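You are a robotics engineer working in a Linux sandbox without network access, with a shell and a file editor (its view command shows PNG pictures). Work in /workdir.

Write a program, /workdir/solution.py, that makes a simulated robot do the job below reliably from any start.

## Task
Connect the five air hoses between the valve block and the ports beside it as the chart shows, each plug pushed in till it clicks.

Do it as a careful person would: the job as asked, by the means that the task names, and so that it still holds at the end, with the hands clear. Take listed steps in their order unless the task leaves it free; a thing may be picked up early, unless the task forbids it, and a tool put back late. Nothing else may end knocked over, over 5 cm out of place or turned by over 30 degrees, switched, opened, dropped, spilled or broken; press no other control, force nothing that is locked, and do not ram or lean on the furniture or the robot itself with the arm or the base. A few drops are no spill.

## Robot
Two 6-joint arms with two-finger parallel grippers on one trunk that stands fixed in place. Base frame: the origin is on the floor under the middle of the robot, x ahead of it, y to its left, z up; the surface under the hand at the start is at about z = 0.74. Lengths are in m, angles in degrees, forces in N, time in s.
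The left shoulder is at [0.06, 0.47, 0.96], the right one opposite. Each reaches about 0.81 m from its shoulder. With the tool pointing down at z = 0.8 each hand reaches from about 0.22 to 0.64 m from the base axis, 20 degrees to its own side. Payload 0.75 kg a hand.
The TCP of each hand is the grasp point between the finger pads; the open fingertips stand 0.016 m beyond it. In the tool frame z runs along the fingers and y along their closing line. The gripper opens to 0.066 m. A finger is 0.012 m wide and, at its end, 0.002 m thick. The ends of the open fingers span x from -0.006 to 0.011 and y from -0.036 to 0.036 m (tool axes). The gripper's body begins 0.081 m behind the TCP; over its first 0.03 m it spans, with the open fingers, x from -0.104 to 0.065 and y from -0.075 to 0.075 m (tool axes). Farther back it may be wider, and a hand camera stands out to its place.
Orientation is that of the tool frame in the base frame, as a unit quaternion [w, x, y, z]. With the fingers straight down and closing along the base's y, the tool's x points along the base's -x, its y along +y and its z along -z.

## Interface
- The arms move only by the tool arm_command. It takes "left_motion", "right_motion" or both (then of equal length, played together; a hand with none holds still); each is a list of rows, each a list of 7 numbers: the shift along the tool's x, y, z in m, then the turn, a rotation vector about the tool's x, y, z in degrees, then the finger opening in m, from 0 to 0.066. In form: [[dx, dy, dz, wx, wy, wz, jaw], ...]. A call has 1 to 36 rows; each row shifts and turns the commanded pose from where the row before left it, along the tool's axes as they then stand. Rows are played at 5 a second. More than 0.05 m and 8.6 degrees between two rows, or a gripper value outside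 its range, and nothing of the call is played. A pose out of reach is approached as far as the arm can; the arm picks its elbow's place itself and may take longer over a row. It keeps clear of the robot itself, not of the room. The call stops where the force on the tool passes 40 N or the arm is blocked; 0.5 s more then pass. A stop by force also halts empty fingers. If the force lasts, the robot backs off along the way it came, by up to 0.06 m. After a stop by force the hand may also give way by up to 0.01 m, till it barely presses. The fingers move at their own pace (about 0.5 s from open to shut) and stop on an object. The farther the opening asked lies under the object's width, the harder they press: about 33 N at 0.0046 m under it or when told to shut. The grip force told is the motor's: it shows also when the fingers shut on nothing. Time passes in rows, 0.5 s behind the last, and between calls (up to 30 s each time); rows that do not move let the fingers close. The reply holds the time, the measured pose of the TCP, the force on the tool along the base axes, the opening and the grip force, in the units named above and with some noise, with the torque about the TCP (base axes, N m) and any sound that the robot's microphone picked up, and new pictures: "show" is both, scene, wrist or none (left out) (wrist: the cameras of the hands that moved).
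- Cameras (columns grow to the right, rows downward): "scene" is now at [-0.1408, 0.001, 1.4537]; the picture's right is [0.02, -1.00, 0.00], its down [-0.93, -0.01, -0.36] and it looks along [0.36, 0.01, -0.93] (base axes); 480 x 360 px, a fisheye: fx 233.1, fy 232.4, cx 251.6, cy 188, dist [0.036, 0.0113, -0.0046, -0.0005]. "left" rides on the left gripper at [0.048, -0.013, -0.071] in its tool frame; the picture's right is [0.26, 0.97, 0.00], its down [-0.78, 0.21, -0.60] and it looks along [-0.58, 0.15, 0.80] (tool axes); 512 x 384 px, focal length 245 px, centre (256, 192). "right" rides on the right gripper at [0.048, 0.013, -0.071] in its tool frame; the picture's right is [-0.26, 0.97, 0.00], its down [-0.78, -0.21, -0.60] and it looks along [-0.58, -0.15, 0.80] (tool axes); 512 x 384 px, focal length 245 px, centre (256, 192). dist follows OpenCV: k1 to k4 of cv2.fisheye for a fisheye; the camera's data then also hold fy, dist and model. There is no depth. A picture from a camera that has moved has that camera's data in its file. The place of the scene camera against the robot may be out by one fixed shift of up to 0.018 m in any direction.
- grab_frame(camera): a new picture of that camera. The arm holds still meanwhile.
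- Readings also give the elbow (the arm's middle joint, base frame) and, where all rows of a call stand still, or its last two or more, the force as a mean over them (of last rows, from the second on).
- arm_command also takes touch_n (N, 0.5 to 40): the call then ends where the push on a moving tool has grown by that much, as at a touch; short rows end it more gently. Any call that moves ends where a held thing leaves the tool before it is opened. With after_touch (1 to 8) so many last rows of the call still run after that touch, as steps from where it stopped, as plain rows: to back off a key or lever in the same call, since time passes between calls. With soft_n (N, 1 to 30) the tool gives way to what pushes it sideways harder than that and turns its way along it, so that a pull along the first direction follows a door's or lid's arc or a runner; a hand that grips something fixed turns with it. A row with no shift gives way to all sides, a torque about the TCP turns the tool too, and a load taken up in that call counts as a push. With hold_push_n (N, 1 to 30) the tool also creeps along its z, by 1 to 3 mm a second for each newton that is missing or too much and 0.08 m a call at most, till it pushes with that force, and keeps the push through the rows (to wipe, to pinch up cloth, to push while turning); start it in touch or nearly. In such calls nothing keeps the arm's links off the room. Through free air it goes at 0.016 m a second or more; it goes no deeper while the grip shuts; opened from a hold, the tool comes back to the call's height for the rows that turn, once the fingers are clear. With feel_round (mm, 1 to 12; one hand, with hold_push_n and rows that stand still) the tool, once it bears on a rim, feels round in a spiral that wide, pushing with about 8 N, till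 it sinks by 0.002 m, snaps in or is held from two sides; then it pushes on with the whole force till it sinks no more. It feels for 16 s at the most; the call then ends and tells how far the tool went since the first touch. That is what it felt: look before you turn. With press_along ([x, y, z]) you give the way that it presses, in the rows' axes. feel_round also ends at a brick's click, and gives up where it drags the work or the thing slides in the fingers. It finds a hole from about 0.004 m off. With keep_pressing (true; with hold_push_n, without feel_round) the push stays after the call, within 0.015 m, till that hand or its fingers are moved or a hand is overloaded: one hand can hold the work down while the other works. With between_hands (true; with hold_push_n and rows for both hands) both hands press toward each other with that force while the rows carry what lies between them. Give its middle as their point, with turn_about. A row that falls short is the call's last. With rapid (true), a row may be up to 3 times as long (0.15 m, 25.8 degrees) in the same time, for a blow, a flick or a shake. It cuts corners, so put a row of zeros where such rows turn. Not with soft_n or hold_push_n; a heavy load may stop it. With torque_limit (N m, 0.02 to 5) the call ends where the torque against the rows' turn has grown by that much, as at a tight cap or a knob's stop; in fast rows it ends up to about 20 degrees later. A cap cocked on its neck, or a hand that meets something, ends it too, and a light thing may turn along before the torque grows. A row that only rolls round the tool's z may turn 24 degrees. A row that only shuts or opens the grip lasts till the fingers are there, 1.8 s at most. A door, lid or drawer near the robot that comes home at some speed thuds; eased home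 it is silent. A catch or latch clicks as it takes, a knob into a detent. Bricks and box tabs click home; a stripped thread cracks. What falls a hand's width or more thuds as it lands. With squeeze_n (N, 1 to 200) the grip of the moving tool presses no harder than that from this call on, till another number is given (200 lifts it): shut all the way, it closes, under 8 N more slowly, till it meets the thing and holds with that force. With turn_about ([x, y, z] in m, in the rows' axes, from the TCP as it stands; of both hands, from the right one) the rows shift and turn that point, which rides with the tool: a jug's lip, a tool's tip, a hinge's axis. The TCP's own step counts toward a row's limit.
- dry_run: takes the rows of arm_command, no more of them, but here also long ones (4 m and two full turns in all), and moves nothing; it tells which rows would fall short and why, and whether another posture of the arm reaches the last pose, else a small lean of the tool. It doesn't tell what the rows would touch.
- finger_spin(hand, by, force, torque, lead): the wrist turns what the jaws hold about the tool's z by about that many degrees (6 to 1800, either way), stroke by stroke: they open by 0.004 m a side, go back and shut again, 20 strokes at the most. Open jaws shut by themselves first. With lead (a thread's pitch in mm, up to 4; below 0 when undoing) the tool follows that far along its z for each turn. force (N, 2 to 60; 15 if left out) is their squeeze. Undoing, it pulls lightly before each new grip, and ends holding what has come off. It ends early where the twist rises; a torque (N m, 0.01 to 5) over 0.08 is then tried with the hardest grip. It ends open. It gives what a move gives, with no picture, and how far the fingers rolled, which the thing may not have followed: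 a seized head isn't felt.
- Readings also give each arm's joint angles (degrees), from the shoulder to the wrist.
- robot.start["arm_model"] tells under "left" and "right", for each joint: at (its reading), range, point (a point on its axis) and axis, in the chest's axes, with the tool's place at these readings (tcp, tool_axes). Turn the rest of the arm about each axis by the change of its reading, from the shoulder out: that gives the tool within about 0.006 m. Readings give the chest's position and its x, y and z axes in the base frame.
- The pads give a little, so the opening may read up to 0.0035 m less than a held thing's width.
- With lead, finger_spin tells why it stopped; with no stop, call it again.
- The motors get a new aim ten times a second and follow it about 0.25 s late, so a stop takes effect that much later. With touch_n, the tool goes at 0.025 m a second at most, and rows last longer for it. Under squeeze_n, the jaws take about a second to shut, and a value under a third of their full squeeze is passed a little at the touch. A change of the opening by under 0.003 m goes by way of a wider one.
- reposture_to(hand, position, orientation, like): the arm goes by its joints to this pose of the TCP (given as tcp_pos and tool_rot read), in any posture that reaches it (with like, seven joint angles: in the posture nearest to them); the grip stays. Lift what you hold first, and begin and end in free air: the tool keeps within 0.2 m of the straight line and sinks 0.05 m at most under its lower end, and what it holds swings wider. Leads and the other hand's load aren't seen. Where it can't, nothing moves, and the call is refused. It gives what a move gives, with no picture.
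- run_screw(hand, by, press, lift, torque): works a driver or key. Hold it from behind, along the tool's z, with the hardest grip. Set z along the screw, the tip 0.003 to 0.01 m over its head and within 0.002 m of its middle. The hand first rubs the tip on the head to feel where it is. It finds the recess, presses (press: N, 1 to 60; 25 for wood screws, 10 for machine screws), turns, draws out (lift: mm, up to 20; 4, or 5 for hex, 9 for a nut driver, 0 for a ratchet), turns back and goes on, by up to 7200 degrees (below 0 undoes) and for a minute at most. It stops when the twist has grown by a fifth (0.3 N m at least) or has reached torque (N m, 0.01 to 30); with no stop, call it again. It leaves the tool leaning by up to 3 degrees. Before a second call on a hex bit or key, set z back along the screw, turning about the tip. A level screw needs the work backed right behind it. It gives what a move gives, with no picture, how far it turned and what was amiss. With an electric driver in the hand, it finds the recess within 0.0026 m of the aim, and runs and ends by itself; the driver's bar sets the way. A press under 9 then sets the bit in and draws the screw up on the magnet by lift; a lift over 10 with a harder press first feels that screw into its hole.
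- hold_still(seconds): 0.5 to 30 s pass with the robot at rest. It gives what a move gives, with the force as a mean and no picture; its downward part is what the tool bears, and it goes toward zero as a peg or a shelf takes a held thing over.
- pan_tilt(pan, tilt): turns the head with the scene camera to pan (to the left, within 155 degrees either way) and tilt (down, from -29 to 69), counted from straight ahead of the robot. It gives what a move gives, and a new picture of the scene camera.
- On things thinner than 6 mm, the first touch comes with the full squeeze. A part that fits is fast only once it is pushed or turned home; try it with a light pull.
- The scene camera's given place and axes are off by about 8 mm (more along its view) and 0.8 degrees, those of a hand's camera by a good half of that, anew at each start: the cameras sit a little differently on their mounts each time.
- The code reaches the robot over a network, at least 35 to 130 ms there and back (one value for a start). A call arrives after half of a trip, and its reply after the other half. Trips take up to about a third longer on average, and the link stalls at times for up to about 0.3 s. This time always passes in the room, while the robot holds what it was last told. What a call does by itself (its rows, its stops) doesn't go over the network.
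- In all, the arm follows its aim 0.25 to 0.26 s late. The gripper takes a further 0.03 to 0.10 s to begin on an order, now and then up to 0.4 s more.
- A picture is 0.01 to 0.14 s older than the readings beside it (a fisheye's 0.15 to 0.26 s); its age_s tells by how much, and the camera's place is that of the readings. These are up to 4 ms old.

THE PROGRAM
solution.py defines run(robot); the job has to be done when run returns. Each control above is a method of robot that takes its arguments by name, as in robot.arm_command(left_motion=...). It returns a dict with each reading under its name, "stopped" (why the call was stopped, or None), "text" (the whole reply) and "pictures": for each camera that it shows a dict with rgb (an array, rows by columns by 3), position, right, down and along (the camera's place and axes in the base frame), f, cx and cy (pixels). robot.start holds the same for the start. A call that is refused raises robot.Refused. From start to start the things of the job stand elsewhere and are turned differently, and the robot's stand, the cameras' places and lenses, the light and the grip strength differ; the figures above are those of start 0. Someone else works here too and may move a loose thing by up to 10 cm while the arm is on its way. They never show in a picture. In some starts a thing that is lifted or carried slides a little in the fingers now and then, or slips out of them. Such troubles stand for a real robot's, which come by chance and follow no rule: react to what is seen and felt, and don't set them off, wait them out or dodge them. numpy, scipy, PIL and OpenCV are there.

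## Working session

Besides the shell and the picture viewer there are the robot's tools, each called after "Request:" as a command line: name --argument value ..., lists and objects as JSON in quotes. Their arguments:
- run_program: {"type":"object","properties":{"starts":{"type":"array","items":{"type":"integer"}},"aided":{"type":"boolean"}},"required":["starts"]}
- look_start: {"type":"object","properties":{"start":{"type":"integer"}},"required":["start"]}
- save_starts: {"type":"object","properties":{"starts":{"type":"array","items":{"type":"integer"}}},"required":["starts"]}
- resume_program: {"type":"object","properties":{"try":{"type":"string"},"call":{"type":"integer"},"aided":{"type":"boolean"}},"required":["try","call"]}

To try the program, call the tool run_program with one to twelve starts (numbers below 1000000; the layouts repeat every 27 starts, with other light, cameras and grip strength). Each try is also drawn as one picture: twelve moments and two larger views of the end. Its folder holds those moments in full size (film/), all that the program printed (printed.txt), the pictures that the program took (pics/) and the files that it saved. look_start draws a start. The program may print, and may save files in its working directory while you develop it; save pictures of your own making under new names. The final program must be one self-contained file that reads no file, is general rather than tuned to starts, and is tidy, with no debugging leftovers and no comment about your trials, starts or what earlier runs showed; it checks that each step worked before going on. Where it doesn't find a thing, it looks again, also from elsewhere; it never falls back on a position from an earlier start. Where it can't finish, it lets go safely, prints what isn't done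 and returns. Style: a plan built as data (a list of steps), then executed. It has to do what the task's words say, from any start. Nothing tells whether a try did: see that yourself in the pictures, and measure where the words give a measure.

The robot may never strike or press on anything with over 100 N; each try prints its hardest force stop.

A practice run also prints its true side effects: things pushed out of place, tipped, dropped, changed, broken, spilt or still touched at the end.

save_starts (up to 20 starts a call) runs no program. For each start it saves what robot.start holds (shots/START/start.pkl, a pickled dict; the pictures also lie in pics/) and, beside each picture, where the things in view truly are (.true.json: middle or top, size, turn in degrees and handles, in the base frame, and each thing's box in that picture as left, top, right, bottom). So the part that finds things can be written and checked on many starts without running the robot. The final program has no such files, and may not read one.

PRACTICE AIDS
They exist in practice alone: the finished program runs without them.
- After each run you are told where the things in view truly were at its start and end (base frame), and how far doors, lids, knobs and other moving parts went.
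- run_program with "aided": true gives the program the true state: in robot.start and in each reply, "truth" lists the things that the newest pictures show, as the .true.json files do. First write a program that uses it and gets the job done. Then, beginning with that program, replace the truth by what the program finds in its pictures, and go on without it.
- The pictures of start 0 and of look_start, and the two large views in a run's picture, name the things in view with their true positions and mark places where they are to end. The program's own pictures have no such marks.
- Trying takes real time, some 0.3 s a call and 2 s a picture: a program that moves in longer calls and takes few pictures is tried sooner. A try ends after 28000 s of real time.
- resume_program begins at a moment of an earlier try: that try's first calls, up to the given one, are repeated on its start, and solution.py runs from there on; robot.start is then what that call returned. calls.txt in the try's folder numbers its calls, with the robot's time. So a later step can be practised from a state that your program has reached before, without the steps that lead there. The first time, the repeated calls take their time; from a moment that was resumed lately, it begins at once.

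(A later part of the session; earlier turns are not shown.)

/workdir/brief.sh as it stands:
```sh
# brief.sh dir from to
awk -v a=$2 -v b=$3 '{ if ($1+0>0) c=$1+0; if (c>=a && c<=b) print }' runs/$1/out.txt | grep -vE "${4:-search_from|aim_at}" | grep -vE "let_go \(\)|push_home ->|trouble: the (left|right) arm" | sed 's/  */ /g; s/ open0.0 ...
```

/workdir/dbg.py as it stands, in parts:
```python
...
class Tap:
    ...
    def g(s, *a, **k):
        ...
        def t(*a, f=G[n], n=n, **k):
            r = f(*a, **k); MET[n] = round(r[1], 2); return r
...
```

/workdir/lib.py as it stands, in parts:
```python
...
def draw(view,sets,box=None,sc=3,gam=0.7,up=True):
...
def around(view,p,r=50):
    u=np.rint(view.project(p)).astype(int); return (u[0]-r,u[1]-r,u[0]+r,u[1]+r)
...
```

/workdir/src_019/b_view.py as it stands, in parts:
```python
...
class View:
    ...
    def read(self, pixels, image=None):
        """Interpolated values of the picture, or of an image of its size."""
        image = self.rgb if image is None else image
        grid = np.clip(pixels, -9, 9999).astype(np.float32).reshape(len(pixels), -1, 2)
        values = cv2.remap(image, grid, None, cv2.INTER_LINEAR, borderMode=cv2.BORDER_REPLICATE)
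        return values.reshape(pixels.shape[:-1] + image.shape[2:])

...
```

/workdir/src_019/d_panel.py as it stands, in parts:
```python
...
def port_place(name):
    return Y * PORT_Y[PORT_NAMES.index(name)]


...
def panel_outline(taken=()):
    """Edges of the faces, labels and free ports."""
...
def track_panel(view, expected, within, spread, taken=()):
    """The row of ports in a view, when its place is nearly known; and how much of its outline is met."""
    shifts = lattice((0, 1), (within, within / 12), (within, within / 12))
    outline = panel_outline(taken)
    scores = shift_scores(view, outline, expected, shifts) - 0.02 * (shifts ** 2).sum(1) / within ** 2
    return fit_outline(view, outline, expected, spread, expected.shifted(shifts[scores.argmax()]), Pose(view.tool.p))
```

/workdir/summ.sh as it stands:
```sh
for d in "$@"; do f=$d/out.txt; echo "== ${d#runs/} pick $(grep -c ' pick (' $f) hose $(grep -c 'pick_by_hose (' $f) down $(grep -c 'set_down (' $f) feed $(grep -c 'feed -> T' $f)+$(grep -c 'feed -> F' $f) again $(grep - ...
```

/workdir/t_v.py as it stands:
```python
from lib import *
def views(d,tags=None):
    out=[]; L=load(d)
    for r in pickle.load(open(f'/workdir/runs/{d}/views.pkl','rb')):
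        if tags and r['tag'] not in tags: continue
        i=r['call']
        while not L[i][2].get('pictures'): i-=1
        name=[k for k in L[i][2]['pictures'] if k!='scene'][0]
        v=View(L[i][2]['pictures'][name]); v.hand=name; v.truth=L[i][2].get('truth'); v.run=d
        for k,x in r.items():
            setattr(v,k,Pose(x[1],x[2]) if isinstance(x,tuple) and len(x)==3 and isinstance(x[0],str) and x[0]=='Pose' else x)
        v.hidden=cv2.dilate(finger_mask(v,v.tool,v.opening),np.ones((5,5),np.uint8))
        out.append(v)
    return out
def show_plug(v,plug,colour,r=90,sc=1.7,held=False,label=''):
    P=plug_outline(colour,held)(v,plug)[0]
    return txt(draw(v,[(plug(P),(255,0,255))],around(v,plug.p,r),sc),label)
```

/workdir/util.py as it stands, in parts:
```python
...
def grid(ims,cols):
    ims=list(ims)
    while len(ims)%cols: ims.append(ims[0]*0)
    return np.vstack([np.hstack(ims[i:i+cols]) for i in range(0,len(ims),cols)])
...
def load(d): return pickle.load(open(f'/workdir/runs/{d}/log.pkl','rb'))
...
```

Request:
run_program --starts '[7,9,22,0,13,15,25,14,20,6]' --aided true

```text
start 7: the program ran to its end; ended at 1360 s after 582 calls; force stops 0; side effects: none; picture: runs/020_start7/film.png
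truly, at the start (base frame, m): blue air hose middle [0.498, -0.011, 0.744]; blue hose plug middle [0.516, 0.221, 0.748], turned 175.0 degrees; blue hose plug middle [0.463, -0.241, 0.748], turned 166.0 degrees; white air hose middle [0.487, -0.187, 0.743]; white hose plug middle [0.48, 0.045, 0.748], turned -179.0 degrees; white hose plug middle [0.493, -0.42, 0.748], turned -178.0 degrees; red air hose middle [0.38, -0.133, 0.743]; red hose plug middle [0.374, 0.097, 0.748], turned 174.0 degrees; red hose plug middle [0.384, -0.363, 0.748], turned 173.0 degrees; green air hose middle [0.41, -0.055, 0.744]; green hose plug middle [0.442, 0.173, 0.748], turned 178.0 degrees; green hose plug middle [0.337, -0.273, 0.748], turned 165.0 degrees; yellow air hose middle [0.294, -0.167, 0.743]; yellow hose plug middle [0.279, 0.066, 0.748], turned -176.0 degrees; yellow hose plug middle [0.309, -0.399, 0.748], turned -176.0 degrees
truly, at the end (base frame, m): blue air hose middle [0.395, 0.031, 0.761]; blue hose plug middle [0.499, 0.145, 0.785], turned 90.0 degrees; white air hose middle [0.398, -0.181, 0.767]; white hose plug middle [0.499, -0.031, 0.785], turned 91.0 degrees; white hose plug middle [0.499, -0.295, 0.785], turned -90.0 degrees; red air hose middle [0.397, -0.063, 0.759]; red hose plug middle [0.499, 0.055, 0.785], turned 90.0 degrees; red hose plug middle [0.499, -0.12, 0.785], turned -90.0 degrees; green air hose middle [0.381, -0.291, 0.761]; green hose plug middle [0.499, -0.36, 0.785], turned -90.0 degrees; yellow air hose middle [0.393, -0.295, 0.765]; yellow hose plug middle [0.499, -0.425, 0.784], turned -90.0 degrees; five-cup stack middle [0.52, 0.53, 0.773], turned -115.0 degrees; red-banded pack middle [0.307, -0.674, 0.765], turned 0.0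 degrees; blue-banded pack middle [0.392, -0.674, 0.765], turned 0.0 degrees; stiff clear sleeve middle [0.64, 0.495, 0.819], turned -90.0 degrees

start 9: the program ran to its end; ended at 1518 s after 629 calls; force stops 0; side effects: none; picture: runs/020_start9/film.png
truly, at the start (base frame, m): blue air hose middle [0.479, 0.098, 0.743]; blue hose plug middle [0.496, 0.331, 0.748], turned 176.0 degrees; blue hose plug middle [0.465, -0.135, 0.748], turned 176.0 degrees; white air hose middle [0.484, -0.045, 0.743]; white hose plug middle [0.498, 0.188, 0.748], turned 176.0 degrees; white hose plug middle [0.468, -0.277, 0.748], turned 176.0 degrees; red air hose middle [0.379, -0.128, 0.744]; red hose plug middle [0.344, 0.103, 0.748], turned -167.0 degrees; red hose plug middle [0.404, -0.36, 0.748], turned -174.0 degrees; green air hose middle [0.305, -0.1, 0.743]; green hose plug middle [0.317, 0.133, 0.748], turned 177.0 degrees; green hose plug middle [0.291, -0.333, 0.748], turned 176.0 degrees; yellow air hose middle [0.35, 0.049, 0.744]; yellow hose plug middle [0.417, 0.272, 0.748], turned 165.0 degrees; yellow hose plug middle [0.246, -0.156, 0.748], turned 142.0 degrees
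truly, at the end (base frame, m): blue air hose middle [0.391, 0.131, 0.761]; blue hose plug middle [0.499, 0.245, 0.785], turned 90.0 degrees; blue hose plug middle [0.499, 0.025, 0.785], turned -89.0 degrees; white air hose middle [0.395, -0.063, 0.762]; white hose plug middle [0.499, 0.07, 0.785], turned 90.0 degrees; red air hose middle [0.402, 0.027, 0.764]; red hose plug middle [0.499, 0.155, 0.785], turned 90.0 degrees; red hose plug middle [0.499, -0.02, 0.785], turned -89.0 degrees; green air hose middle [0.38, -0.182, 0.78]; yellow air hose middle [0.396, -0.187, 0.76]; yellow hose plug middle [0.499, -0.065, 0.785], turned 90.0 degrees; yellow hose plug middle [0.499, -0.325, 0.785], turned -90.0 degrees; red-banded pack middle [0.307, -0.574, 0.765], turned 0.0 degrees; blue-banded pack middle [0.392, -0.574, 0.765], turned 0.0 degrees; yellow-banded pack middle [0.477, -0.574, 0.765], turned 0.0 degrees; green-banded pack middle [0.562, -0.574, 0.765], turned 0.0 degrees

start 22: the program ran to its end; ended at 1439 s after 622 calls; force stops 0; side effects: none; picture: runs/020_start22/film.png
truly, at the start (base frame, m): blue air hose middle [0.455, -0.076, 0.743]; blue hose plug middle [0.467, 0.153, 0.748], turned 165.0 degrees; blue hose plug middle [0.466, -0.307, 0.748], turned 179.0 degrees; white air hose middle [0.445, -0.153, 0.744]; white hose plug middle [0.496, 0.074, 0.748], turned 168.0 degrees; white hose plug middle [0.402, -0.382, 0.748], turned 168.0 degrees; red air hose middle [0.478, 0.041, 0.743]; red hose plug middle [0.473, 0.274, 0.748], turned -179.0 degrees; red hose plug middle [0.483, -0.192, 0.748], turned 179.0 degrees; green air hose middle [0.417, -0.026, 0.743]; green hose plug middle [0.417, 0.207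, 0.748], turned -180.0 degrees; green hose plug middle [0.399, -0.257, 0.748], turned 169.0 degrees; yellow air hose middle [0.283, 0.054, 0.743]; yellow hose plug middle [0.276, 0.287, 0.748], turned -178.0 degrees; yellow hose plug middle [0.29, -0.179, 0.748], turned -178.0 degrees
truly, at the end (base frame, m): blue air hose middle [0.397, 0.105, 0.765]; blue hose plug middle [0.499, 0.025, 0.785], turned -89.0 degrees; white air hose middle [0.395, -0.053, 0.764]; white hose plug middle [0.498, 0.07, 0.785], turned 92.0 degrees; white hose plug middle [0.499, -0.195, 0.785], turned -90.0 degrees; red air hose middle [0.393, 0.035, 0.762]; red hose plug middle [0.499, 0.155, 0.785], turned -90.0 degrees; red hose plug middle [0.499, -0.02, 0.785], turned -90.0 degrees; green air hose middle [0.381, -0.19, 0.761]; green hose plug middle [0.499, -0.11, 0.785], turned 90.0 degrees; green hose plug middle [0.499, -0.26, 0.785], turned -90.0 degrees; yellow air hose middle [0.394, -0.194, 0.765]; yellow hose plug middle [0.499, -0.065, 0.785], turned 90.0 degrees; yellow hose plug middle [0.499, -0.325, 0.785], turned -90.0 degrees; red-banded pack middle [0.307, -0.574, 0.765], turned 0.0 degrees; blue-banded pack middle [0.392, -0.574, 0.765], turned 0.0 degrees

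start 0: the program ran to its end; ended at 1219 s after 589 calls; force stops 0; side effects: none; picture: runs/020_start0/film.png
truly, at the start (base frame, m): blue air hose middle [0.455, 0.072, 0.743]; blue hose plug middle [0.475, 0.304, 0.748], turned 173.0 degrees; blue hose plug middle [0.431, -0.159, 0.748], turned 176.0 degrees; white air hose middle [0.461, -0.173, 0.743]; white hose plug middle [0.496, 0.058, 0.748], turned 172.0 degrees; white hose plug middle [0.427, -0.403, 0.748], turned 172.0 degrees; red air hose middle [0.425, 0.092, 0.744]; red hose plug middle [0.377, 0.32, 0.748], turned -167.0 degrees; red hose plug middle [0.481, -0.134, 0.748], turned -165.0 degrees; green air hose middle [0.347, -0.064, 0.743]; green hose plug middle [0.335, 0.168, 0.748], turned -177.0 degrees; green hose plug middle [0.359, -0.297, 0.748], turned -177.0 degrees; yellow air hose middle [0.291, -0.002, 0.743]; yellow hose plug middle [0.286, 0.231, 0.748], turned -179.0 degrees; yellow hose plug middle [0.295, -0.235, 0.748], turned -179.0 degrees
truly, at the end (base frame, m): blue air hose middle [0.394, 0.118, 0.761]; blue hose plug middle [0.499, 0.025, 0.785], turned -90.0 degrees; white air hose middle [0.396, -0.067, 0.759]; white hose plug middle [0.499, 0.07, 0.785], turned 90.0 degrees; red air hose middle [0.391, 0.037, 0.764]; red hose plug middle [0.499, 0.155, 0.785], turned -76.0 degrees; red hose plug middle [0.499, -0.02, 0.785], turned -90.0 degrees; green air hose middle [0.382, -0.185, 0.759]; green hose plug middle [0.499, -0.11, 0.785], turned 90.0 degrees; yellow air hose middle [0.393, -0.195, 0.765]; yellow hose plug middle [0.499, -0.065, 0.785], turned 90.0 degrees; air line chart middle [0.764, -0.02, 0.923], turned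 -89.0 degrees; five-cup stack middle [0.52, 0.63, 0.773], turned -115.0 degrees; stiff clear sleeve middle [0.64, 0.595, 0.819], turned -90.0 degrees

start 13: the program ran to its end; ended at 1170 s after 505 calls; force stops 0; side effects: none; picture: runs/020_start13/film.png
truly, at the start (base frame, m): blue air hose middle [0.489, -0.082, 0.743]; blue hose plug middle [0.485, 0.151, 0.748], turned -178.0 degrees; blue hose plug middle [0.493, -0.315, 0.748], turned -179.0 degrees; white air hose middle [0.409, 0.027, 0.743]; white hose plug middle [0.417, 0.258, 0.748], turned -180.0 degrees; white hose plug middle [0.359, -0.197, 0.748], turned 157.0 degrees; red air hose middle [0.369, 0.006, 0.743]; red hose plug middle [0.359, 0.239, 0.748], turned -178.0 degrees; red hose plug middle [0.377, -0.227, 0.748], turned -177.0 degrees; green air hose middle [0.427, -0.177, 0.743]; green hose plug middle [0.466, 0.052, 0.748], turned 175.0 degrees; green hose plug middle [0.372, -0.404, 0.748], turned 166.0 degrees; yellow air hose middle [0.284, 0.028, 0.743]; yellow hose plug middle [0.278, 0.261, 0.748], turned -179.0 degrees; yellow hose plug middle [0.289, -0.205, 0.748], turned -179.0 degrees; air line chart middle [0.741, -0.144, 0.923], turned -71.0 degrees
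truly, at the end (base frame, m): blue air hose middle [0.387, 0.131, 0.76]; blue hose plug middle [0.499, 0.245, 0.785], turned 90.0 degrees; blue hose plug middle [0.499, 0.025, 0.785], turned -90.0 degrees; white air hose middle [0.4, -0.077, 0.759]; white hose plug middle [0.499, 0.07, 0.785], turned 90.0 degrees; red air hose middle [0.431, 0.012, 0.764]; red hose plug middle [0.499, 0.155, 0.785], turned 90.0 degrees; red hose plug middle [0.499, -0.02, 0.785], turned -90.0 degrees; green air hose middle [0.4, -0.183, 0.76]; yellow air hose middle [0.394, -0.194, 0.761]; yellow hose plug middle [0.499, -0.065, 0.785], turned 90.0 degrees; yellow hose plug middle [0.499, -0.325, 0.785], turned -90.0 degrees; red-banded pack middle [0.307, -0.574, 0.765], turned 0.0 degrees; blue-banded pack middle [0.392, -0.574, 0.765], turned 0.0 degrees; yellow-banded pack middle [0.477, -0.574, 0.765], turned 0.0 degrees; five-cup stack middle [0.52, 0.63, 0.773], turned -115.0 degrees

start 15: the program ran to its end; ended at 1601 s after 680 calls; force stops 1, the hardest at 40 N; side effects: none; picture: runs/020_start15/film.png
truly, at the start (base frame, m): blue air hose middle [0.454, 0.042, 0.743]; blue hose plug middle [0.445, 0.268, 0.748], turned 166.0 degrees; blue hose plug middle [0.473, -0.185, 0.748], turned 173.0 degrees; white air hose middle [0.443, -0.049, 0.744]; white hose plug middle [0.481, 0.18, 0.748], turned 168.0 degrees; white hose plug middle [0.422, -0.281, 0.748], turned 172.0 degrees; red air hose middle [0.368, 0.066, 0.743]; red hose plug middle [0.386, 0.299, 0.748], turned 175.0 degrees; red hose plug middle [0.349, -0.166, 0.748], turned 175.0 degrees; green air hose middle [0.382, -0.044, 0.743]; green hose plug middle [0.389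, 0.189, 0.748], turned 178.0 degrees; green hose plug middle [0.375, -0.277, 0.748], turned 178.0 degrees; yellow air hose middle [0.321, 0.098, 0.743]; yellow hose plug middle [0.346, 0.329, 0.748], turned 174.0 degrees; yellow hose plug middle [0.296, -0.134, 0.748], turned 174.0 degrees
truly, at the end (base frame, m): blue air hose middle [0.388, 0.133, 0.76]; blue hose plug middle [0.499, 0.245, 0.785], turned 90.0 degrees; blue hose plug middle [0.499, 0.025, 0.785], turned -90.0 degrees; white air hose middle [0.396, -0.06, 0.763]; white hose plug middle [0.499, 0.07, 0.785], turned 90.0 degrees; red air hose middle [0.398, 0.033, 0.763]; red hose plug middle [0.499, 0.155, 0.785], turned 91.0 degrees; red hose plug middle [0.499, -0.02, 0.785], turned -90.0 degrees; green air hose middle [0.384, -0.175, 0.758]; green hose plug middle [0.499, -0.11, 0.785], turned 90.0 degrees; yellow air hose middle [0.393, -0.194, 0.764]; yellow hose plug middle [0.499, -0.065, 0.785], turned 90.0 degrees; yellow hose plug middle [0.499, -0.325, 0.785], turned -90.0 degrees; red-banded pack middle [0.307, -0.574, 0.765], turned 0.0 degrees; blue-banded pack middle [0.392, -0.574, 0.765], turned 0.0 degrees; yellow-banded pack middle [0.477, -0.574, 0.765], turned 0.0 degrees

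start 25: the program ran to its end; ended at 1115 s after 519 calls; force stops 0; side effects: none; picture: runs/020_start25/film.png
truly, at the start (base frame, m): blue air hose middle [0.468, 0.139, 0.743]; blue hose plug middle [0.496, 0.37, 0.748], turned 173.0 degrees; blue hose plug middle [0.437, -0.092, 0.748], turned 172.0 degrees; white air hose middle [0.411, -0.077, 0.744]; white hose plug middle [0.458, 0.15, 0.748], turned 161.0 degrees; white hose plug middle [0.394, -0.309, 0.748], turned 178.0 degrees; red air hose middle [0.382, 0.116, 0.743]; red hose plug middle [0.436, 0.341, 0.748], turned 174.0 degrees; red hose plug middle [0.351, -0.111, 0.748], turned -178.0 degrees; green air hose middle [0.419, 0.045, 0.744]; green hose plug middle [0.388, 0.272, 0.748], turned 180.0 degrees; green hose plug middle [0.42, -0.184, 0.748], turned 175.0 degrees; yellow air hose middle [0.301, 0.096, 0.743]; yellow hose plug middle [0.304, 0.329, 0.748], turned 179.0 degrees; yellow hose plug middle [0.298, -0.137, 0.748], turned 179.0 degrees
truly, at the end (base frame, m): blue air hose middle [0.402, 0.167, 0.784]; blue hose plug middle [0.499, 0.295, 0.785], turned -91.0 degrees; blue hose plug middle [0.499, 0.075, 0.785], turned -91.0 degrees; white air hose middle [0.395, -0.015, 0.759]; white hose plug middle [0.499, 0.12, 0.785], turned 90.0 degrees; red air hose middle [0.411, 0.068, 0.764]; red hose plug middle [0.499, 0.205, 0.785], turned 90.0 degrees; red hose plug middle [0.499, 0.03, 0.785], turned -90.0 degrees; green air hose middle [0.392, -0.114, 0.757]; green hose plug middle [0.499, -0.06, 0.785], turned 92.0 degrees; yellow air hose middle [0.393, -0.146, 0.763]; yellow hose plug middle [0.499, -0.015, 0.785], turned 90.0 degrees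; yellow hose plug middle [0.499, -0.275, 0.785], turned -90.0 degrees; red-banded pack middle [0.307, -0.524, 0.765], turned 0.0 degrees; blue-banded pack middle [0.392, -0.524, 0.765], turned 0.0 degrees; yellow-banded pack middle [0.477, -0.524, 0.765], turned 0.0 degrees

start 14: the program ran to its end; ended at 1155 s after 526 calls; force stops 0; side effects: none; picture: runs/020_start14/film.png
truly, at the start (base frame, m): blue air hose middle [0.476, 0.071, 0.743]; blue hose plug middle [0.48, 0.304, 0.748], turned 179.0 degrees; blue hose plug middle [0.471, -0.162, 0.748], turned 179.0 degrees; white air hose middle [0.377, -0.048, 0.743]; white hose plug middle [0.392, 0.184, 0.748], turned 177.0 degrees; white hose plug middle [0.363, -0.281, 0.748], turned 176.0 degrees; red air hose middle [0.438, -0.068, 0.743]; red hose plug middle [0.465, 0.164, 0.748], turned 172.0 degrees; red hose plug middle [0.408, -0.298, 0.748], turned 172.0 degrees; green air hose middle [0.314, -0.065, 0.743]; green hose plug middle [0.34, 0.166, 0.748], turned 174.0 degrees; green hose plug middle [0.288, -0.297, 0.748], turned 174.0 degrees; yellow air hose middle [0.311, 0.088, 0.743]; yellow hose plug middle [0.345, 0.318, 0.748], turned 172.0 degrees; yellow hose plug middle [0.277, -0.143, 0.748], turned 172.0 degrees
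truly, at the end (base frame, m): blue air hose middle [0.388, 0.181, 0.76]; blue hose plug middle [0.499, 0.075, 0.785], turned -90.0 degrees; white air hose middle [0.396, -0.014, 0.759]; white hose plug middle [0.499, 0.12, 0.785], turned 90.0 degrees; red air hose middle [0.382, 0.114, 0.761]; red hose plug middle [0.499, 0.03, 0.785], turned -89.0 degrees; green air hose middle [0.383, -0.126, 0.759]; green hose plug middle [0.499, -0.06, 0.785], turned 90.0 degrees; yellow air hose middle [0.393, -0.145, 0.764]; yellow hose plug middle [0.499, -0.015, 0.785], turned 90.0 degrees; yellow hose plug middle [0.499, -0.275, 0.785], turned -90.0 degrees; red-banded pack middle [0.307, -0.524, 0.765], turned 0.0 degrees; blue-banded pack middle [0.392, -0.524, 0.765], turned 0.0 degrees; yellow-banded pack middle [0.477, -0.524, 0.765], turned 0.0 degrees; green-banded pack middle [0.562, -0.524, 0.765], turned 0.0 degrees; five-cup stack middle [0.52, 0.68, 0.773], turned -115.0 degrees

start 20: the program ran to its end; ended at 1086 s after 484 calls; force stops 0; side effects: none; picture: runs/020_start20/film.png
truly, at the start (base frame, m): blue air hose middle [0.447, -0.015, 0.743]; blue hose plug middle [0.404, 0.213, 0.748], turned -169.0 degrees; blue hose plug middle [0.492, -0.243, 0.748], turned -176.0 degrees; white air hose middle [0.434, -0.18, 0.744]; white hose plug middle [0.498, 0.042, 0.748], turned 160.0 degrees; white hose plug middle [0.391, -0.409, 0.748], turned 166.0 degrees; red air hose middle [0.413, -0.125, 0.744]; red hose plug middle [0.398, 0.108, 0.748], turned -176.0 degrees; red hose plug middle [0.431, -0.357, 0.748], turned -173.0 degrees; green air hose middle [0.321, -0.158, 0.744]; green hose plug middle [0.317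, 0.075, 0.748], turned -178.0 degrees; green hose plug middle [0.323, -0.391, 0.748], turned -179.0 degrees; yellow air hose middle [0.309, -0.072, 0.743]; yellow hose plug middle [0.352, 0.157, 0.748], turned 169.0 degrees; yellow hose plug middle [0.267, -0.301, 0.748], turned 169.0 degrees; air line chart middle [0.732, -0.1, 0.923], turned -99.0 degrees
truly, at the end (base frame, m): blue air hose middle [0.388, 0.035, 0.76]; blue hose plug middle [0.499, 0.145, 0.785], turned 90.0 degrees; white air hose middle [0.401, -0.17, 0.761]; white hose plug middle [0.499, -0.03, 0.785], turned 90.0 degrees; white hose plug middle [0.499, -0.295, 0.785], turned -90.0 degrees; red air hose middle [0.387, -0.055, 0.759]; red hose plug middle [0.499, 0.055, 0.785], turned 90.0 degrees; green air hose middle [0.383, -0.276, 0.759]; green hose plug middle [0.499, -0.36, 0.785], turned -90.0 degrees; yellow air hose middle [0.393, -0.295, 0.763]; yellow hose plug middle [0.499, -0.425, 0.785], turned -90.0 degrees; five-cup stack middle [0.52, 0.53, 0.773], turned -115.0 degrees; red-banded pack middle [0.307, -0.674, 0.765], turned 0.0 degrees; blue-banded pack middle [0.392, -0.674, 0.765], turned 0.0 degrees; stiff clear sleeve middle [0.64, 0.495, 0.819], turned -90.0 degrees; yellow-banded pack middle [0.477, -0.674, 0.765], turned 0.0 degrees

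start 6: the program ran to its end; ended at 1176 s after 540 calls; force stops 0; side effects: none; picture: runs/020_start6/film.png
truly, at the start (base frame, m): blue air hose middle [0.429, 0.07, 0.743]; blue hose plug middle [0.417, 0.303, 0.748], turned -177.0 degrees; blue hose plug middle [0.442, -0.162, 0.748], turned -175.0 degrees; white air hose middle [0.432, -0.067, 0.744]; white hose plug middle [0.489, 0.157, 0.748], turned 168.0 degrees; white hose plug middle [0.328, -0.27, 0.748], turned 135.0 degrees; red air hose middle [0.359, -0.129, 0.743]; red hose plug middle [0.365, 0.104, 0.748], turned -179.0 degrees; red hose plug middle [0.351, -0.362, 0.748], turned 179.0 degrees; green air hose middle [0.359, -0.154, 0.744]; green hose plug middle [0.318, 0.069, 0.748], turned 174.0 degrees; green hose plug middle [0.411, -0.377, 0.748], turned -178.0 degrees; yellow air hose middle [0.3, 0.077, 0.743]; yellow hose plug middle [0.305, 0.31, 0.748], turned 179.0 degrees; yellow hose plug middle [0.295, -0.156, 0.748], turned 179.0 degrees
truly, at the end (base frame, m): blue air hose middle [0.393, 0.122, 0.76]; blue hose plug middle [0.499, 0.025, 0.785], turned -89.0 degrees; white air hose middle [0.434, -0.07, 0.773]; white hose plug middle [0.499, 0.07, 0.785], turned 90.0 degrees; white hose plug middle [0.499, -0.195, 0.785], turned -89.0 degrees; red air hose middle [0.43, 0.007, 0.766]; red hose plug middle [0.499, 0.155, 0.785], turned 90.0 degrees; red hose plug middle [0.499, -0.02, 0.785], turned -89.0 degrees; green air hose middle [0.399, -0.18, 0.759]; green hose plug middle [0.499, -0.11, 0.785], turned -90.0 degrees; green hose plug middle [0.499, -0.26, 0.785], turned -62.0 degrees; yellow air hose middle [0.394, -0.195, 0.76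]; yellow hose plug middle [0.499, -0.065, 0.785], turned 90.0 degrees; yellow hose plug middle [0.499, -0.325, 0.785], turned -90.0 degrees; red-banded pack middle [0.307, -0.574, 0.765], turned 0.0 degrees; blue-banded pack middle [0.392, -0.574, 0.765], turned 0.0 degrees
```

```bash
cd /workdir; cp -r src src_020; sh summ.sh runs/020_*; cat > t_fin2.py <<'E'
from t_v import *
for d in sorted(glob.glob('runs/'+sys.argv[1]+'*')):
    d=d[5:]; V=[v for v in views(d,['seated']) if v.opening>.05]; o=[]
    for v in V:
        p=v.panel(port_place(v.port))
        T=[t for t in v.truth or [] if t['name']==v.colour+' hose plug' and np.linalg.norm(t['centre']-p)<.035]
        tr='%.0f'%abs(((T[0]['centre'][0]-0.499+.025)%.05-.025)*1000) if T else '?'
        o.append(f"{v.port[:2]}:{'None' if v.ok is None else round(v.ok*1e3,1)}"+('' if tr=='0' else '/'+tr))
    print(d[4:],*o)
E
python t_fin2.py 020; grep -h '! [a-z]' runs/020_*/out.txt | cut -c1-100
```

```text
== 020_start0 pick 15 hose 2 down 3 feed 10+1 again 0 real 1352 cpu 155
yellow hose: NOT connected to port EJECT
green hose: NOT connected to port BLOW
      2  no loose green plug is to be seen
      2  no loose yellow plug is to be seen
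      1  the left arm was stopped: the held thing left the tool; th
      1  the right arm was stopped: the held thing left the tool; 
== 020_start13 pick 17 hose 5 down 5 feed 10+0 again 0 real 1285 cpu 135
      1  the fingers do not hold the thing
      1  the left arm was stopped: the held thing left the tool; th
== 020_start14 pick 19 hose 5 down 7 feed 10+0 again 0 real 1272 cpu 132
      1  the fingers do not hold the thing
      1  the right arm was stopped: the held thing left the tool;
== 020_start15 pick 26 hose 6 down 11 feed 11+0 again 0 real 1580 cpu 181
      2  something is in the fingers' way
      1  the hose is caught
      1  the right arm was stopped: the force on the tool passed i
      1  the right arm was stopped: the held thing left the tool;
== 020_start20 pick 16 hose 5 down 5 feed 10+0 again 0 real 1251 cpu 121
      1  the fingers do not hold the thing
== 020_start22 pick 21 hose 4 down 8 feed 10+0 again 0 real 1568 cpu 164
      1  no loose green plug is to be seen
      1  the green plug is no longer where it was seen
      1  the hose is caught
      1  the right arm was stopped: the held thing left the tool;
      1  the white plug is no longer where it was seen
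== 020_start25 pick 17 hose 1 down 6 feed 11+1 again 0 real 1311 cpu 108
== 020_start6 pick 19 hose 2 down 9 feed 10+0 again 0 real 1402 cpu 129
== 020_start7 pick 21 hose 7 down 9 feed 10+0 again 1 real 1477 cpu 142
      1  the blue hose is no longer where it was seen
      1  the fingers do not hold the thing
== 020_start9 pick 24 hose 6 down 6 feed 10+1 again 0 real 1613 cpu 176
      1  another hose lies between the fingers
      1  something is in the fingers' way
      1  the fingers do not hold the thing
      1  the right arm was stopped: the held thing left the tool; 
      4  the white plug is no longer where it was seen
start0 FO:-0.7 BA:0.7 1:-0.2 2:-0.9 3:-0.5 4:-0.1 5:-0.7 SU:-0.2 BL:None BL:None BL:None EJ:None EJ:None EJ:None
start13 BA:-0.1 FO:-0.4 BA:-0.9 1:0.5 2:-0.2 3:-0.8 4:-0.4 5:-0.7 SU:0.1 BL:-0.7 EJ:-0.5
start14 FO:0.1 BA:-0.1 1:0.0 2:-0.4 3:-0.7 4:0.4 5:-0.2 SU:0.4 BL:-0.4 EJ:-0.5
start15 FO:0.1 BA:0.4 1:-0.4 2:-1.4 3:None/? 3:None/? 3:None/? 4:-0.3 5:-0.8 SU:-0.2 BL:-0.6 EJ:-0.1 FO:0.5 BA:0.2 1:-0.6 2:-0.8 3:-0.6 4:-0.5 5:-1.0 SU:0.1 BL:-0.6 EJ:-0.1
start20 FO:-0.0 BA:-0.2 1:0.4 2:-0.5 3:-0.1 4:-0.3 5:-0.9 SU:0.5 BL:-0.8 EJ:0.5
start22 FO:0.4/1 BA:0.0 1:0.1/1 2:-0.4 3:-0.4 4:-0.4 SU:-0.3 BL:-0.7 EJ:0.0 FO:-0.0/1 BA:-0.3 1:0.1/1 2:-0.8 3:-0.3 4:-0.2 5:-0.7 SU:-0.7 BL:-0.6 EJ:-0.1
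start25 4:-0.1 FO:None/? FO:None/? FO:None/? BA:-0.2 1:-0.2 2:-0.2 3:-0.5 4:-0.2 5:-0.6 SU:0.8 BL:-0.6 EJ:-0.3 FO:-0.1 BA:-0.4 1:-0.1 2:-0.1 3:-0.4 4:0.1 5:-0.7 SU:0.5 BL:-0.6 EJ:-0.1
start6 FO:-0.2 BA:-0.0 1:-0.7 2:-1.1 3:-0.9 4:0.2 5:-1.0 SU:0.6 BL:0.7 EJ:0.4
start7 FO:-0.3 BA:-0.4 1:0.0 2:-0.6 3:-0.3 4:-1.0 5:-0.8 SU:1.5/4 SU:3.2/4 SU:2.1/4 SU:-0.5 BL:-1.1 EJ:0.7 FO:-0.2 BA:-0.3 1:-0.2 2:-0.5 3:-0.5 4:-1.0 5:-0.6 SU:-1.1 BL:-1.2 EJ:0.4
start9 SU:0.1 FO:-0.2 BA:0.1 1:0.0 2:-0.3 3:-0.6 4:-0.3 5:-0.6 SU:-0.3 BL:-0.2 EJ:-0.0
 427  ! pop  
 207  ! pop  
```

```bash
cd /workdir && cat > t_seat2.py <<'E'
from t_v import *
ims=[]
for d,ports in (('020_start0',('BLOW','EJECT')),('020_start7',('SUCK',)),('020_start22',('1','FOLD'))):
    V=[v for v in views(d,['seated']) if v.port in ports and v.opening>.05]
    for v in V[::3] if d[-1]=='0' else V[:4] if d[-1]=='7' else V[:2]:
        panel,met=track_panel(v,v.panel,0.005,[0.002]*3+[0.5]*3,v.taken); P=panel_outline(v.taken)(v,panel)[0]
        ims.append(txt(draw(v,[(panel(P),(255,0,255)),(v.panel(P),(0,255,255))],around(v,v.panel(port_place(v.port)-X*.008),110),1.7),f'{d[4:]} {v.call} {v.port} {met:.2f}'))
wr('a',grid(ims,4))
E
python t_seat2.py
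```

```text
(no output)
```

View /workdir/v/a.png

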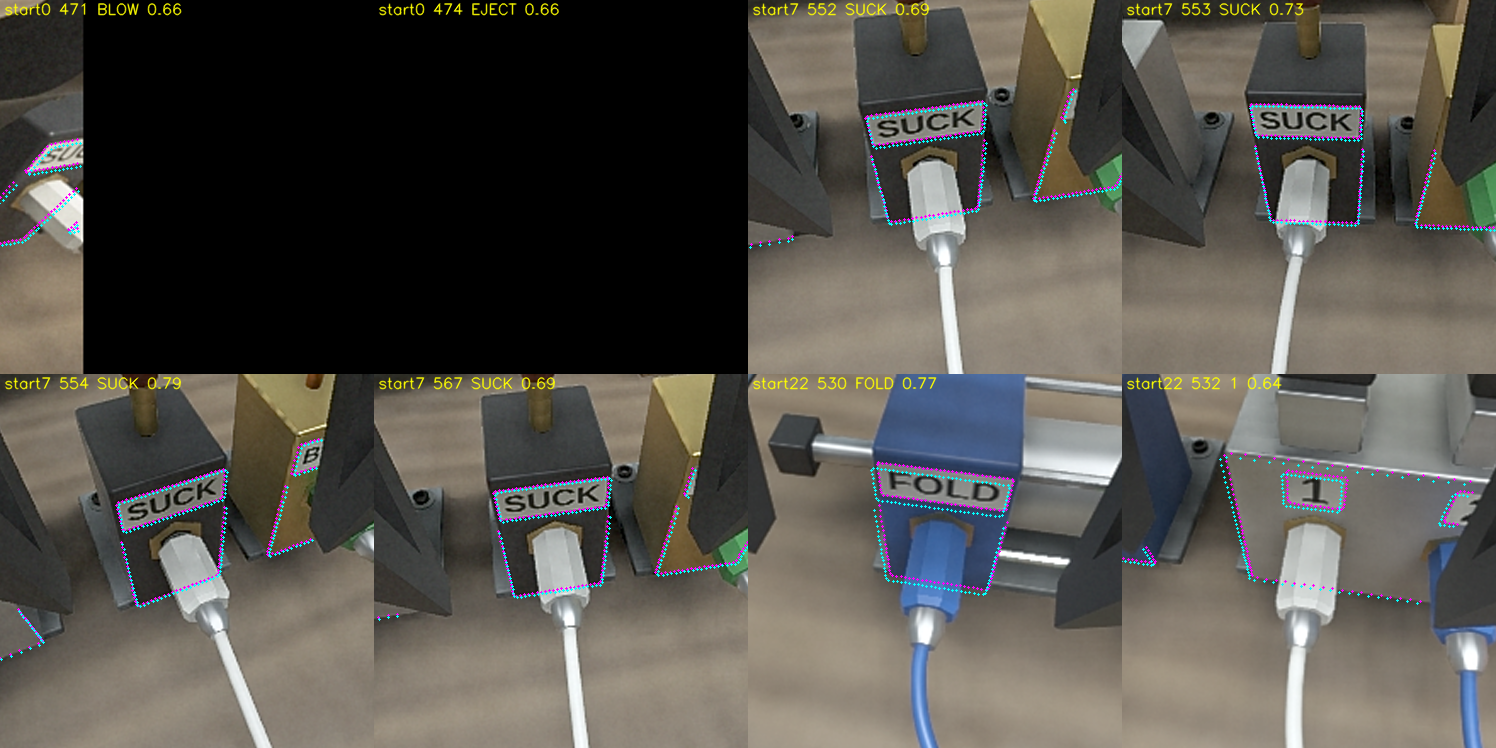

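```bash
cd /workdir && sh brief.sh 020_start0 462 480 "xxx" 200 | head -14; echo; sh brief.sh 020_start15 395 440 "aim_at" 160; echo; sh brief.sh 020_start25 170 225 "aim_at" 160
```

```text
 468 go -> off[-1.1 45.9 9. ] 5 F[ 0.4 0.7 -1.8] open0.066 q[48. 70. 13. -3. 93. 43.] want[44. 56. 42. 0. 81. 39.]
 469 go -> off[-5.7 96.6 14.5] 5 F[ 1. 0.3 -3.7] open0.066 q[49. 69. 13. -4. 93. 44.] want[40. 47. 59. 0. 73. 36.]
 470 go -> off[ -6.4 181.7 15.3] 5 F[ 0.5 0.8 -3.4] open0.066 q[49. 70. 13. -4. 93. 44.] want[33. 37. 79. 0. 63. 28.]
 471 go -> off[ -7.9 247.7 15.9] 5 F[ 0.6 0.2 -2.7] open0.066 q[49. 70. 12. -4. 93. 44.] want[26. 31. 89. 0. 59. 21.]
 471 plug_in_port -> BLOW None [0.499]
 472 go -> off[ -0.5 257.3 16.8] 13 F[ 0.5 -1.2 -2.4] open0.066 q[49. 70. 12. -4. 93. 44.] want[26. 27. 97. -1. 50. 9.]
 472 plug_in_port -> BLOW None [0.499]
 473 go -> off[ -7.8 242.2 17.1] 14 F[ 0. 0.1 -2.7] open0.066 q[49. 68. 15. -4. 92. 44.] want[27. 32. 88. 0. 59. 35.]
 473 plug_in_port -> BLOW None [0.499]
 474 go -> off[-11.1 315.5 17.9] 6 F[-0.2 0. -2.1] open0.066 q[49. 70. 12. -4. 93. 44.] want[19. 27. 96. 0. 56. 14.]
 474 plug_in_port -> EJECT None [0.499]
 475 go -> off[ -6.3 324.1 18.4] 14 F[ 0.1 -0.1 -2.3] open0.066 q[49. 69. 12. -4. 93. 44.] want[18. 26. 98. 0. 55. 0.]
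 475 plug_in_port -> EJECT None [0.499]
 476 go -> off[-11.2 310.6 18.6] 14 F[ 0.8 0.5 -2.6] open0.066 q[49. 69. 12. -4. 93. 44.] want[19. 27. 96. 0. 56. 28.]

 397 feed -> True -9.9,-0.8,-1.1 -6.7,0.4,0.6 -3.1,0.2,-0.1 -0.1,0.5,0.6 1.7,-0.3,-0.0 2.7,-0.1,0.1 6.0,-0.4,-0.2P2 7.2,-0.1,0.0P2 7.7,-0.2,0.1P2 8.4,-0.1,-0.0P
 402 search_from -> (-0.2 0.155) 
 403 search_from -> (-0.2 0.31) 
 405 search_from -> (-0.2 0) g0.64<-114 51 7.6 h79 t-0>
 406 search_from -> (-0.2 -0.16) 
 407 search_from -> (-0.2 -0.32) 
 407 pick (green <-114 51 7.6 h79 t-0> (5 1))
 407 choose -> (True G(r f0 p22 l0 j29 room30 ease12))
 408 spot_plug -> <-113 53 8.2 h85 t-0> crowd0.06 err[-1.5 -4.3 -3. ] -2 tilt90
 408 choose -> (False G(r f0 p22 l0 j29 room25 ease11))
 408 is_covered -> COVERED
 408 pick_by_hose (green <-113 53 8.2 h85 t-0>)
 411 choose -> (<-120 4 6.0 h90 t0>)
 411 choose -> (False G(r f0 p0 l0 j19 room39 ease7))
 413 spot_hose -> <-117 4 6.0 h90 t0>
 413 choose -> (False G(r f0 p0 l0 j19 room39 ease7))
 419 close_on -> open0.0036
 420 pick -> False held[-45.8 -4.4 6. ] p0 met0.63 open0.0036 err[ 1.5 47.7 16.5] -6 tilt67
 420 set_down (green (5 1))
 421 go -> off[-1.7 34.9 14. ] 7 F[ 9.5 18.6 0.5] open0.0036 q[ 46. 37. 88. 0. 49. -45.] want[ 43. 38. 89. 0. 51. -43.]
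 trouble: the hose is caught
 422 go -> False off[1.2 6.8 2.6] 1 F[2.1 6.5 0.9] open0.0036
 423 go -> False off[0.2 3.7 2.6] 1 F[2.2 5.1 4.2] open0.0036
 427 ! pop 
 427 search_from -> (-0.2 0) g0.74<-88 -33 7.0 h53 t-1>
 427 pick (green <-88 -33 7.0 h53 t-1> (5 1))
 427 choose -> (True G(r f0 p22 l0 j29 room32 ease19))
 428 spot_plug -> <-88 -32 10.5 h56 t-5> crowd0.00 err[-2.6 -5.2 -1.7] -1 tilt85
 428 choose -> (False G(r f0 p22 l-4 j29 room33 ease20))
 434 pick -> True held[2. 0. 9.1] p20 met0.6 err[-2.3 -4.5 -1.7] -1 tilt87
 434 push_home (green 5)
 435 ! None the held thing left the tool; the comm 
 440 search_from -> (-0.2 0) g0.72<-63 -54 7.6 h20 t-2>
 440 pick (green <-63 -54 7.6 h20 t-2> (5 1))
 440 choose -> (True G(r f0 p32 l0 j29 room18 ease15))

 186 feed -> True -10.1,-1.7,0.3 -6.4,-0.1,-0.5 -4.8,0.6,-0.9 -0.8,-0.3,-0.7 1.4,0.0,0.1 2.7,-0.2,0.0 3.2,-0.4,0.1 6.5,-0.2,-0.0P2 6.9,-0.2,-0.1P2 7.6,-0.2,-0.1
 190 search_from -> (-0.2 0.31) r0.79<-76 281 7.0 h71 t0>
 190 pick (red <-76 281 7.0 h71 t0> (BACK 1))
 190 choose -> (True G(l f0 p42 l0 j29 room4 ease21))
 191 spot_plug -> <-78 280 10.9 h76 t-0> crowd0.18 err[-3.7 -0.1 -0. ] 0 tilt90
 191 choose -> (False G(l f0 p42 l0 j29 room5 ease20))
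 191 is_covered -> COVERED
 191 pick_by_hose (red <-78 280 10.9 h76 t-0>)
 194 choose -> (<-88 241 6.0 h75 t0>)
 194 choose -> (False G(l f0 p0 l0 j19 room7 ease31))
 195 spot_hose -> <-88 242 6.0 h75 t0>
 195 choose -> (False G(l f0 p0 l0 j19 room8 ease31))
 197 go -> False off[4. 1.5 3.5] 0 F[ 2. 1.6 12.6] open0.0185
 201 close_on -> open0.0035
 202 pick -> False held[-37. 0. 6.] p0 met0.76 open0.0038 err[ 9. 43. 14.4] 4 tilt69
 202 set_down (red (BACK 1))
 204 go -> False off[7.6 0.4 1.7] 1 F[ 7.2 -0.8 3.9] open0.0035
 206 set_down -> <-172 280 8.0 h75 t0>
 207 ! pop 
 208 search_from -> (-0.2 0.31) r0.79<-172 281 7.1 h81 t0>
 208 pick (red <-172 281 7.1 h81 t0> (BACK 1))
 208 choose -> (True G(l f0 p22 l0 j29 room72 ease28))
 209 spot_plug -> <-173 282 11.9 h84 t-0> crowd0.00 err[-3.5 0.3 -0.1] 0 tilt90
 209 choose -> (False G(l f0 p22 l-4 j29 room81 ease21))
 215 pick -> True held[ 3.8 -0. 7.6] p22 met0.7 open0.0157 err[-3.2 0.9 -0.2] 1 tilt90
 215 push_home (red BACK)
```

```bash
cd /workdir && python - <<'E'
from util import *
L=load('020_start0')
for i in (466,467,468,469,477,478):
    n,k,r=L[i]; m=k.get('right_motion') or k.get('left_motion'); print(i,n,len(m or []),np.array(m)[:,:3].sum(0) if m else '',r['time'],r['right_tcp_pos'],r['right_joint angles'],[l for l in r['text'].split('\n') if ':' not in l[:25] or 'note' in l.lower()][:3])
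print(L[468][2]['text'][:1200])
E
cat > t_draw.py <<'E'
import re,glob,sys
for d in sorted(glob.glob('runs/'+sys.argv[1]+'*')):
    T=open(d+'/out.txt').read().split('\n'); o=[]; seen={}; pend=None
    for l in T:
        for c,x,y in re.findall(r'([a-z])\d\.\d\d<(-?\d+) (-?\d+)',l):
            if int(y)>-70: seen[c]=(x,y)
        m=re.search(r' pick \((\w+) <(-?\d+) (-?\d+)',l)
        if m:
            col=m[1][0]
            if pend: o.append(f'{pend}>{m[2]},{m[3]}'); pend=None; fresh=True
        if 'COVERED' in l: o.append('C'+col)
        if 'draw_through' in l: pend=col+','.join(seen[col])
    print(d[9:],*o)
E
python t_draw.py 020
```

```text
466 arm_command 17 [ 0.1914  0.3272 -0.1583] 1022.1 [0.3058, -0.3816, 0.9805] [19.7, -16.6, 0.0, 122.9, 0.1, 73.2, 19.9] ["left joints allow a turn about the tool's z of: [190.0, -150.0]"]
467 arm_command 19 [-0.2023  0.3384  0.1302] 1026.5 [0.482, -0.02, 0.834] [47.9, 70.9, 0.0, 13.3, -3.4, 91.5, 43.1] ["right joints allow a turn about the tool's z of: [130.0, -210.0]"]
468 arm_command 12 [-0.0045 -0.0481 -0.0027] 1027.4 [0.4803, -0.0219, 0.8445] [47.9, 70.1, 0.0, 12.8, -3.3, 93.0, 43.1] ['right hand out of reach, approached as far as the arm can: row 1 (row 1: joint 2 at its end (1 is at the shoulder); short by 0.012 m and 0.0 degrees)', "right joints allow a turn about the tool's z of: [130.0, -210.0]"]
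469 arm_command 15 [ 0.0046 -0.0485 -0.005 ] 1028.3 [0.476, -0.0162, 0.85] [48.7, 69.6, 0.0, 12.7, -3.7, 93.0, 43.6] ['right hand out of reach, approached as far as the arm can: row 1 (row 1: joint 2 at its end (1 is at the shoulder); short by 0.029 m and 2.0 degrees)', "right joints allow a turn about the tool's z of: [130.0, -210.0]"]
477 arm_command 25 [ 0.2313 -0.0356 -0.1183] 1035.5 [0.471, -0.0103, 0.8546] [49.4, 69.4, 0.0, 12.3, -3.9, 93.2, 44.3] ['right hand out of reach, approached as far as the arm can: row 1 (row 1: joint 2 at its end (1 is at the shoulder); short by 0.046 m and 2.0 degrees)', "right joints allow a turn about the tool's z of: [130.0, -220.0]"]
478 arm_command 7 [-0.0063 -0.0934  0.0292] 1037.5 [0.4712, -0.0102, 0.8557] [49.5, 69.3, 0.0, 12.3, -3.9, 93.2, 44.3] ["left joints allow a turn about the tool's z of: [200.0, -140.0]"]
time: 1027.4
left_tcp_pos: [0.3069, 0.3784, 0.9788]
left_tool_rot: [0.02, -0.002, 1.0, -0.008]
left_contact_force: [3.0, -2.0, 0.8]
left_moment: [0.02, 0.11, 0.0]
left_opening: 0.066
left_grasp_force: 0.1
left_joint angles: [20.3, -17.3, 0.0, 124.0, 0.1, 70.9, 20.5]
left_elbow: [0.0302, 0.481, 1.2639]
right_tcp_pos: [0.4803, -0.0219, 0.8445]
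right_tool_rot: [0.046, -0.039, 0.998, 0.005]
right_contact_force: [0.4, 0.7, -1.8]
right_moment: [0.13, -0.08, 0.04]
right_opening: 0.066
right_grasp_force: 0.1
right_joint angles: [47.9, 70.1, 0.0, 12.8, -3.3, 93.0, 43.1]
right_elbow: [0.263, -0.2459, 1.006]
right hand out of reach, approached as far as the arm can: row 1 (row 1: joint 2 at its end (1 is at the shoulder); short by 0.012 m and 0.0 degrees)
right joints allow a turn about the tool's z of: [130.0, -210.0]
chest position: [0.0001, 0.0001, 0.9601]
chest axes: [[1.0, 0.0, 0.0], [0.0, 1.0, 0.0], [0.0, 0.0, 1.0]]
head pan, tilt: [0.9, 68.8]
start0 r-134,349>-141,253 g-175,187>-185,73
start13 r-150,259>-130,241 Cr Cr Cr Cr Cr w-90,276>-123,118 g-205,96>-169,13
start14 w-118,155>-112,156 Cw Cw g-184,137>-164,27 Cg Cg y-163,285>-202,30 Cy
start15 Cb Cb r-125,321>-137,237 Cr g-111,188>-114,51 Cg y-163,349>-217,27 Cr Cr
start20 w-171,173>-177,147 Cw Cw g-192,195>-218,42 y-158,275>-199,26 Cy Cy
start22 r-125,349>-123,235 Cr g-92,227>-92,56 Cy Cg
start25 r-71,316>-76,281 Cr g-145,241>-184,37 y-206,283>-211,30
start6 Cr w-147,220>-186,-240 w-182,156>-168,115 g-204,103>-173,-4 y-207,327>-213,26
start7 Cr w-124,176>-138,119 Cw Cw Cw g-116,244>-138,25 Cg
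start9 Cw g-193,150>-251,61 Cy Cy y-71,317>-140,-2
```

```bash
cd /workdir && cat > t_cov.py <<'E'
from t_v import *
import re
ims=[]
for d in sys.argv[1:]:
    L=load(d); T=open(f'runs/{d}/out.txt').read().split('\n')
    for j,l in enumerate(T):
        if 'COVERED' in l and 'pick_by_hose' in T[j+1]:
            i=int(l.split()[0])+1
            while not L[i][2].get('pictures'): i+=1
            p=[p for k,p in L[i][2]['pictures'].items()][0]
            im=(255*(p['rgb']/255.)**.7).astype(np.uint8)[::-1,::-1][70:,56:456]
            pl=re.search(r'\((\w+) <(-?\d+ -?\d+)',T[j+1]); g=re.search(r'<(-?\d+ -?\d+)',T[j+2]); nx=next(m for t in T[j+2:] for m in [re.search(r'set_down -> <(-?\d+ -?\d+)|(trouble)',t)] if m)
            ims.append(txt(txt(cv2.resize(im,(300,236),interpolation=cv2.INTER_AREA),f'{d[9:]} {i} {pl[1]} {pl[2]}'),f'g {g and g[1]} to {nx[1] or nx[2]}',(4,228)))
wr('a',grid(ims,5))
E
python t_cov.py 020_start13 020_start14 020_start7 020_start15 020_start20
```

```text
(no output)
```

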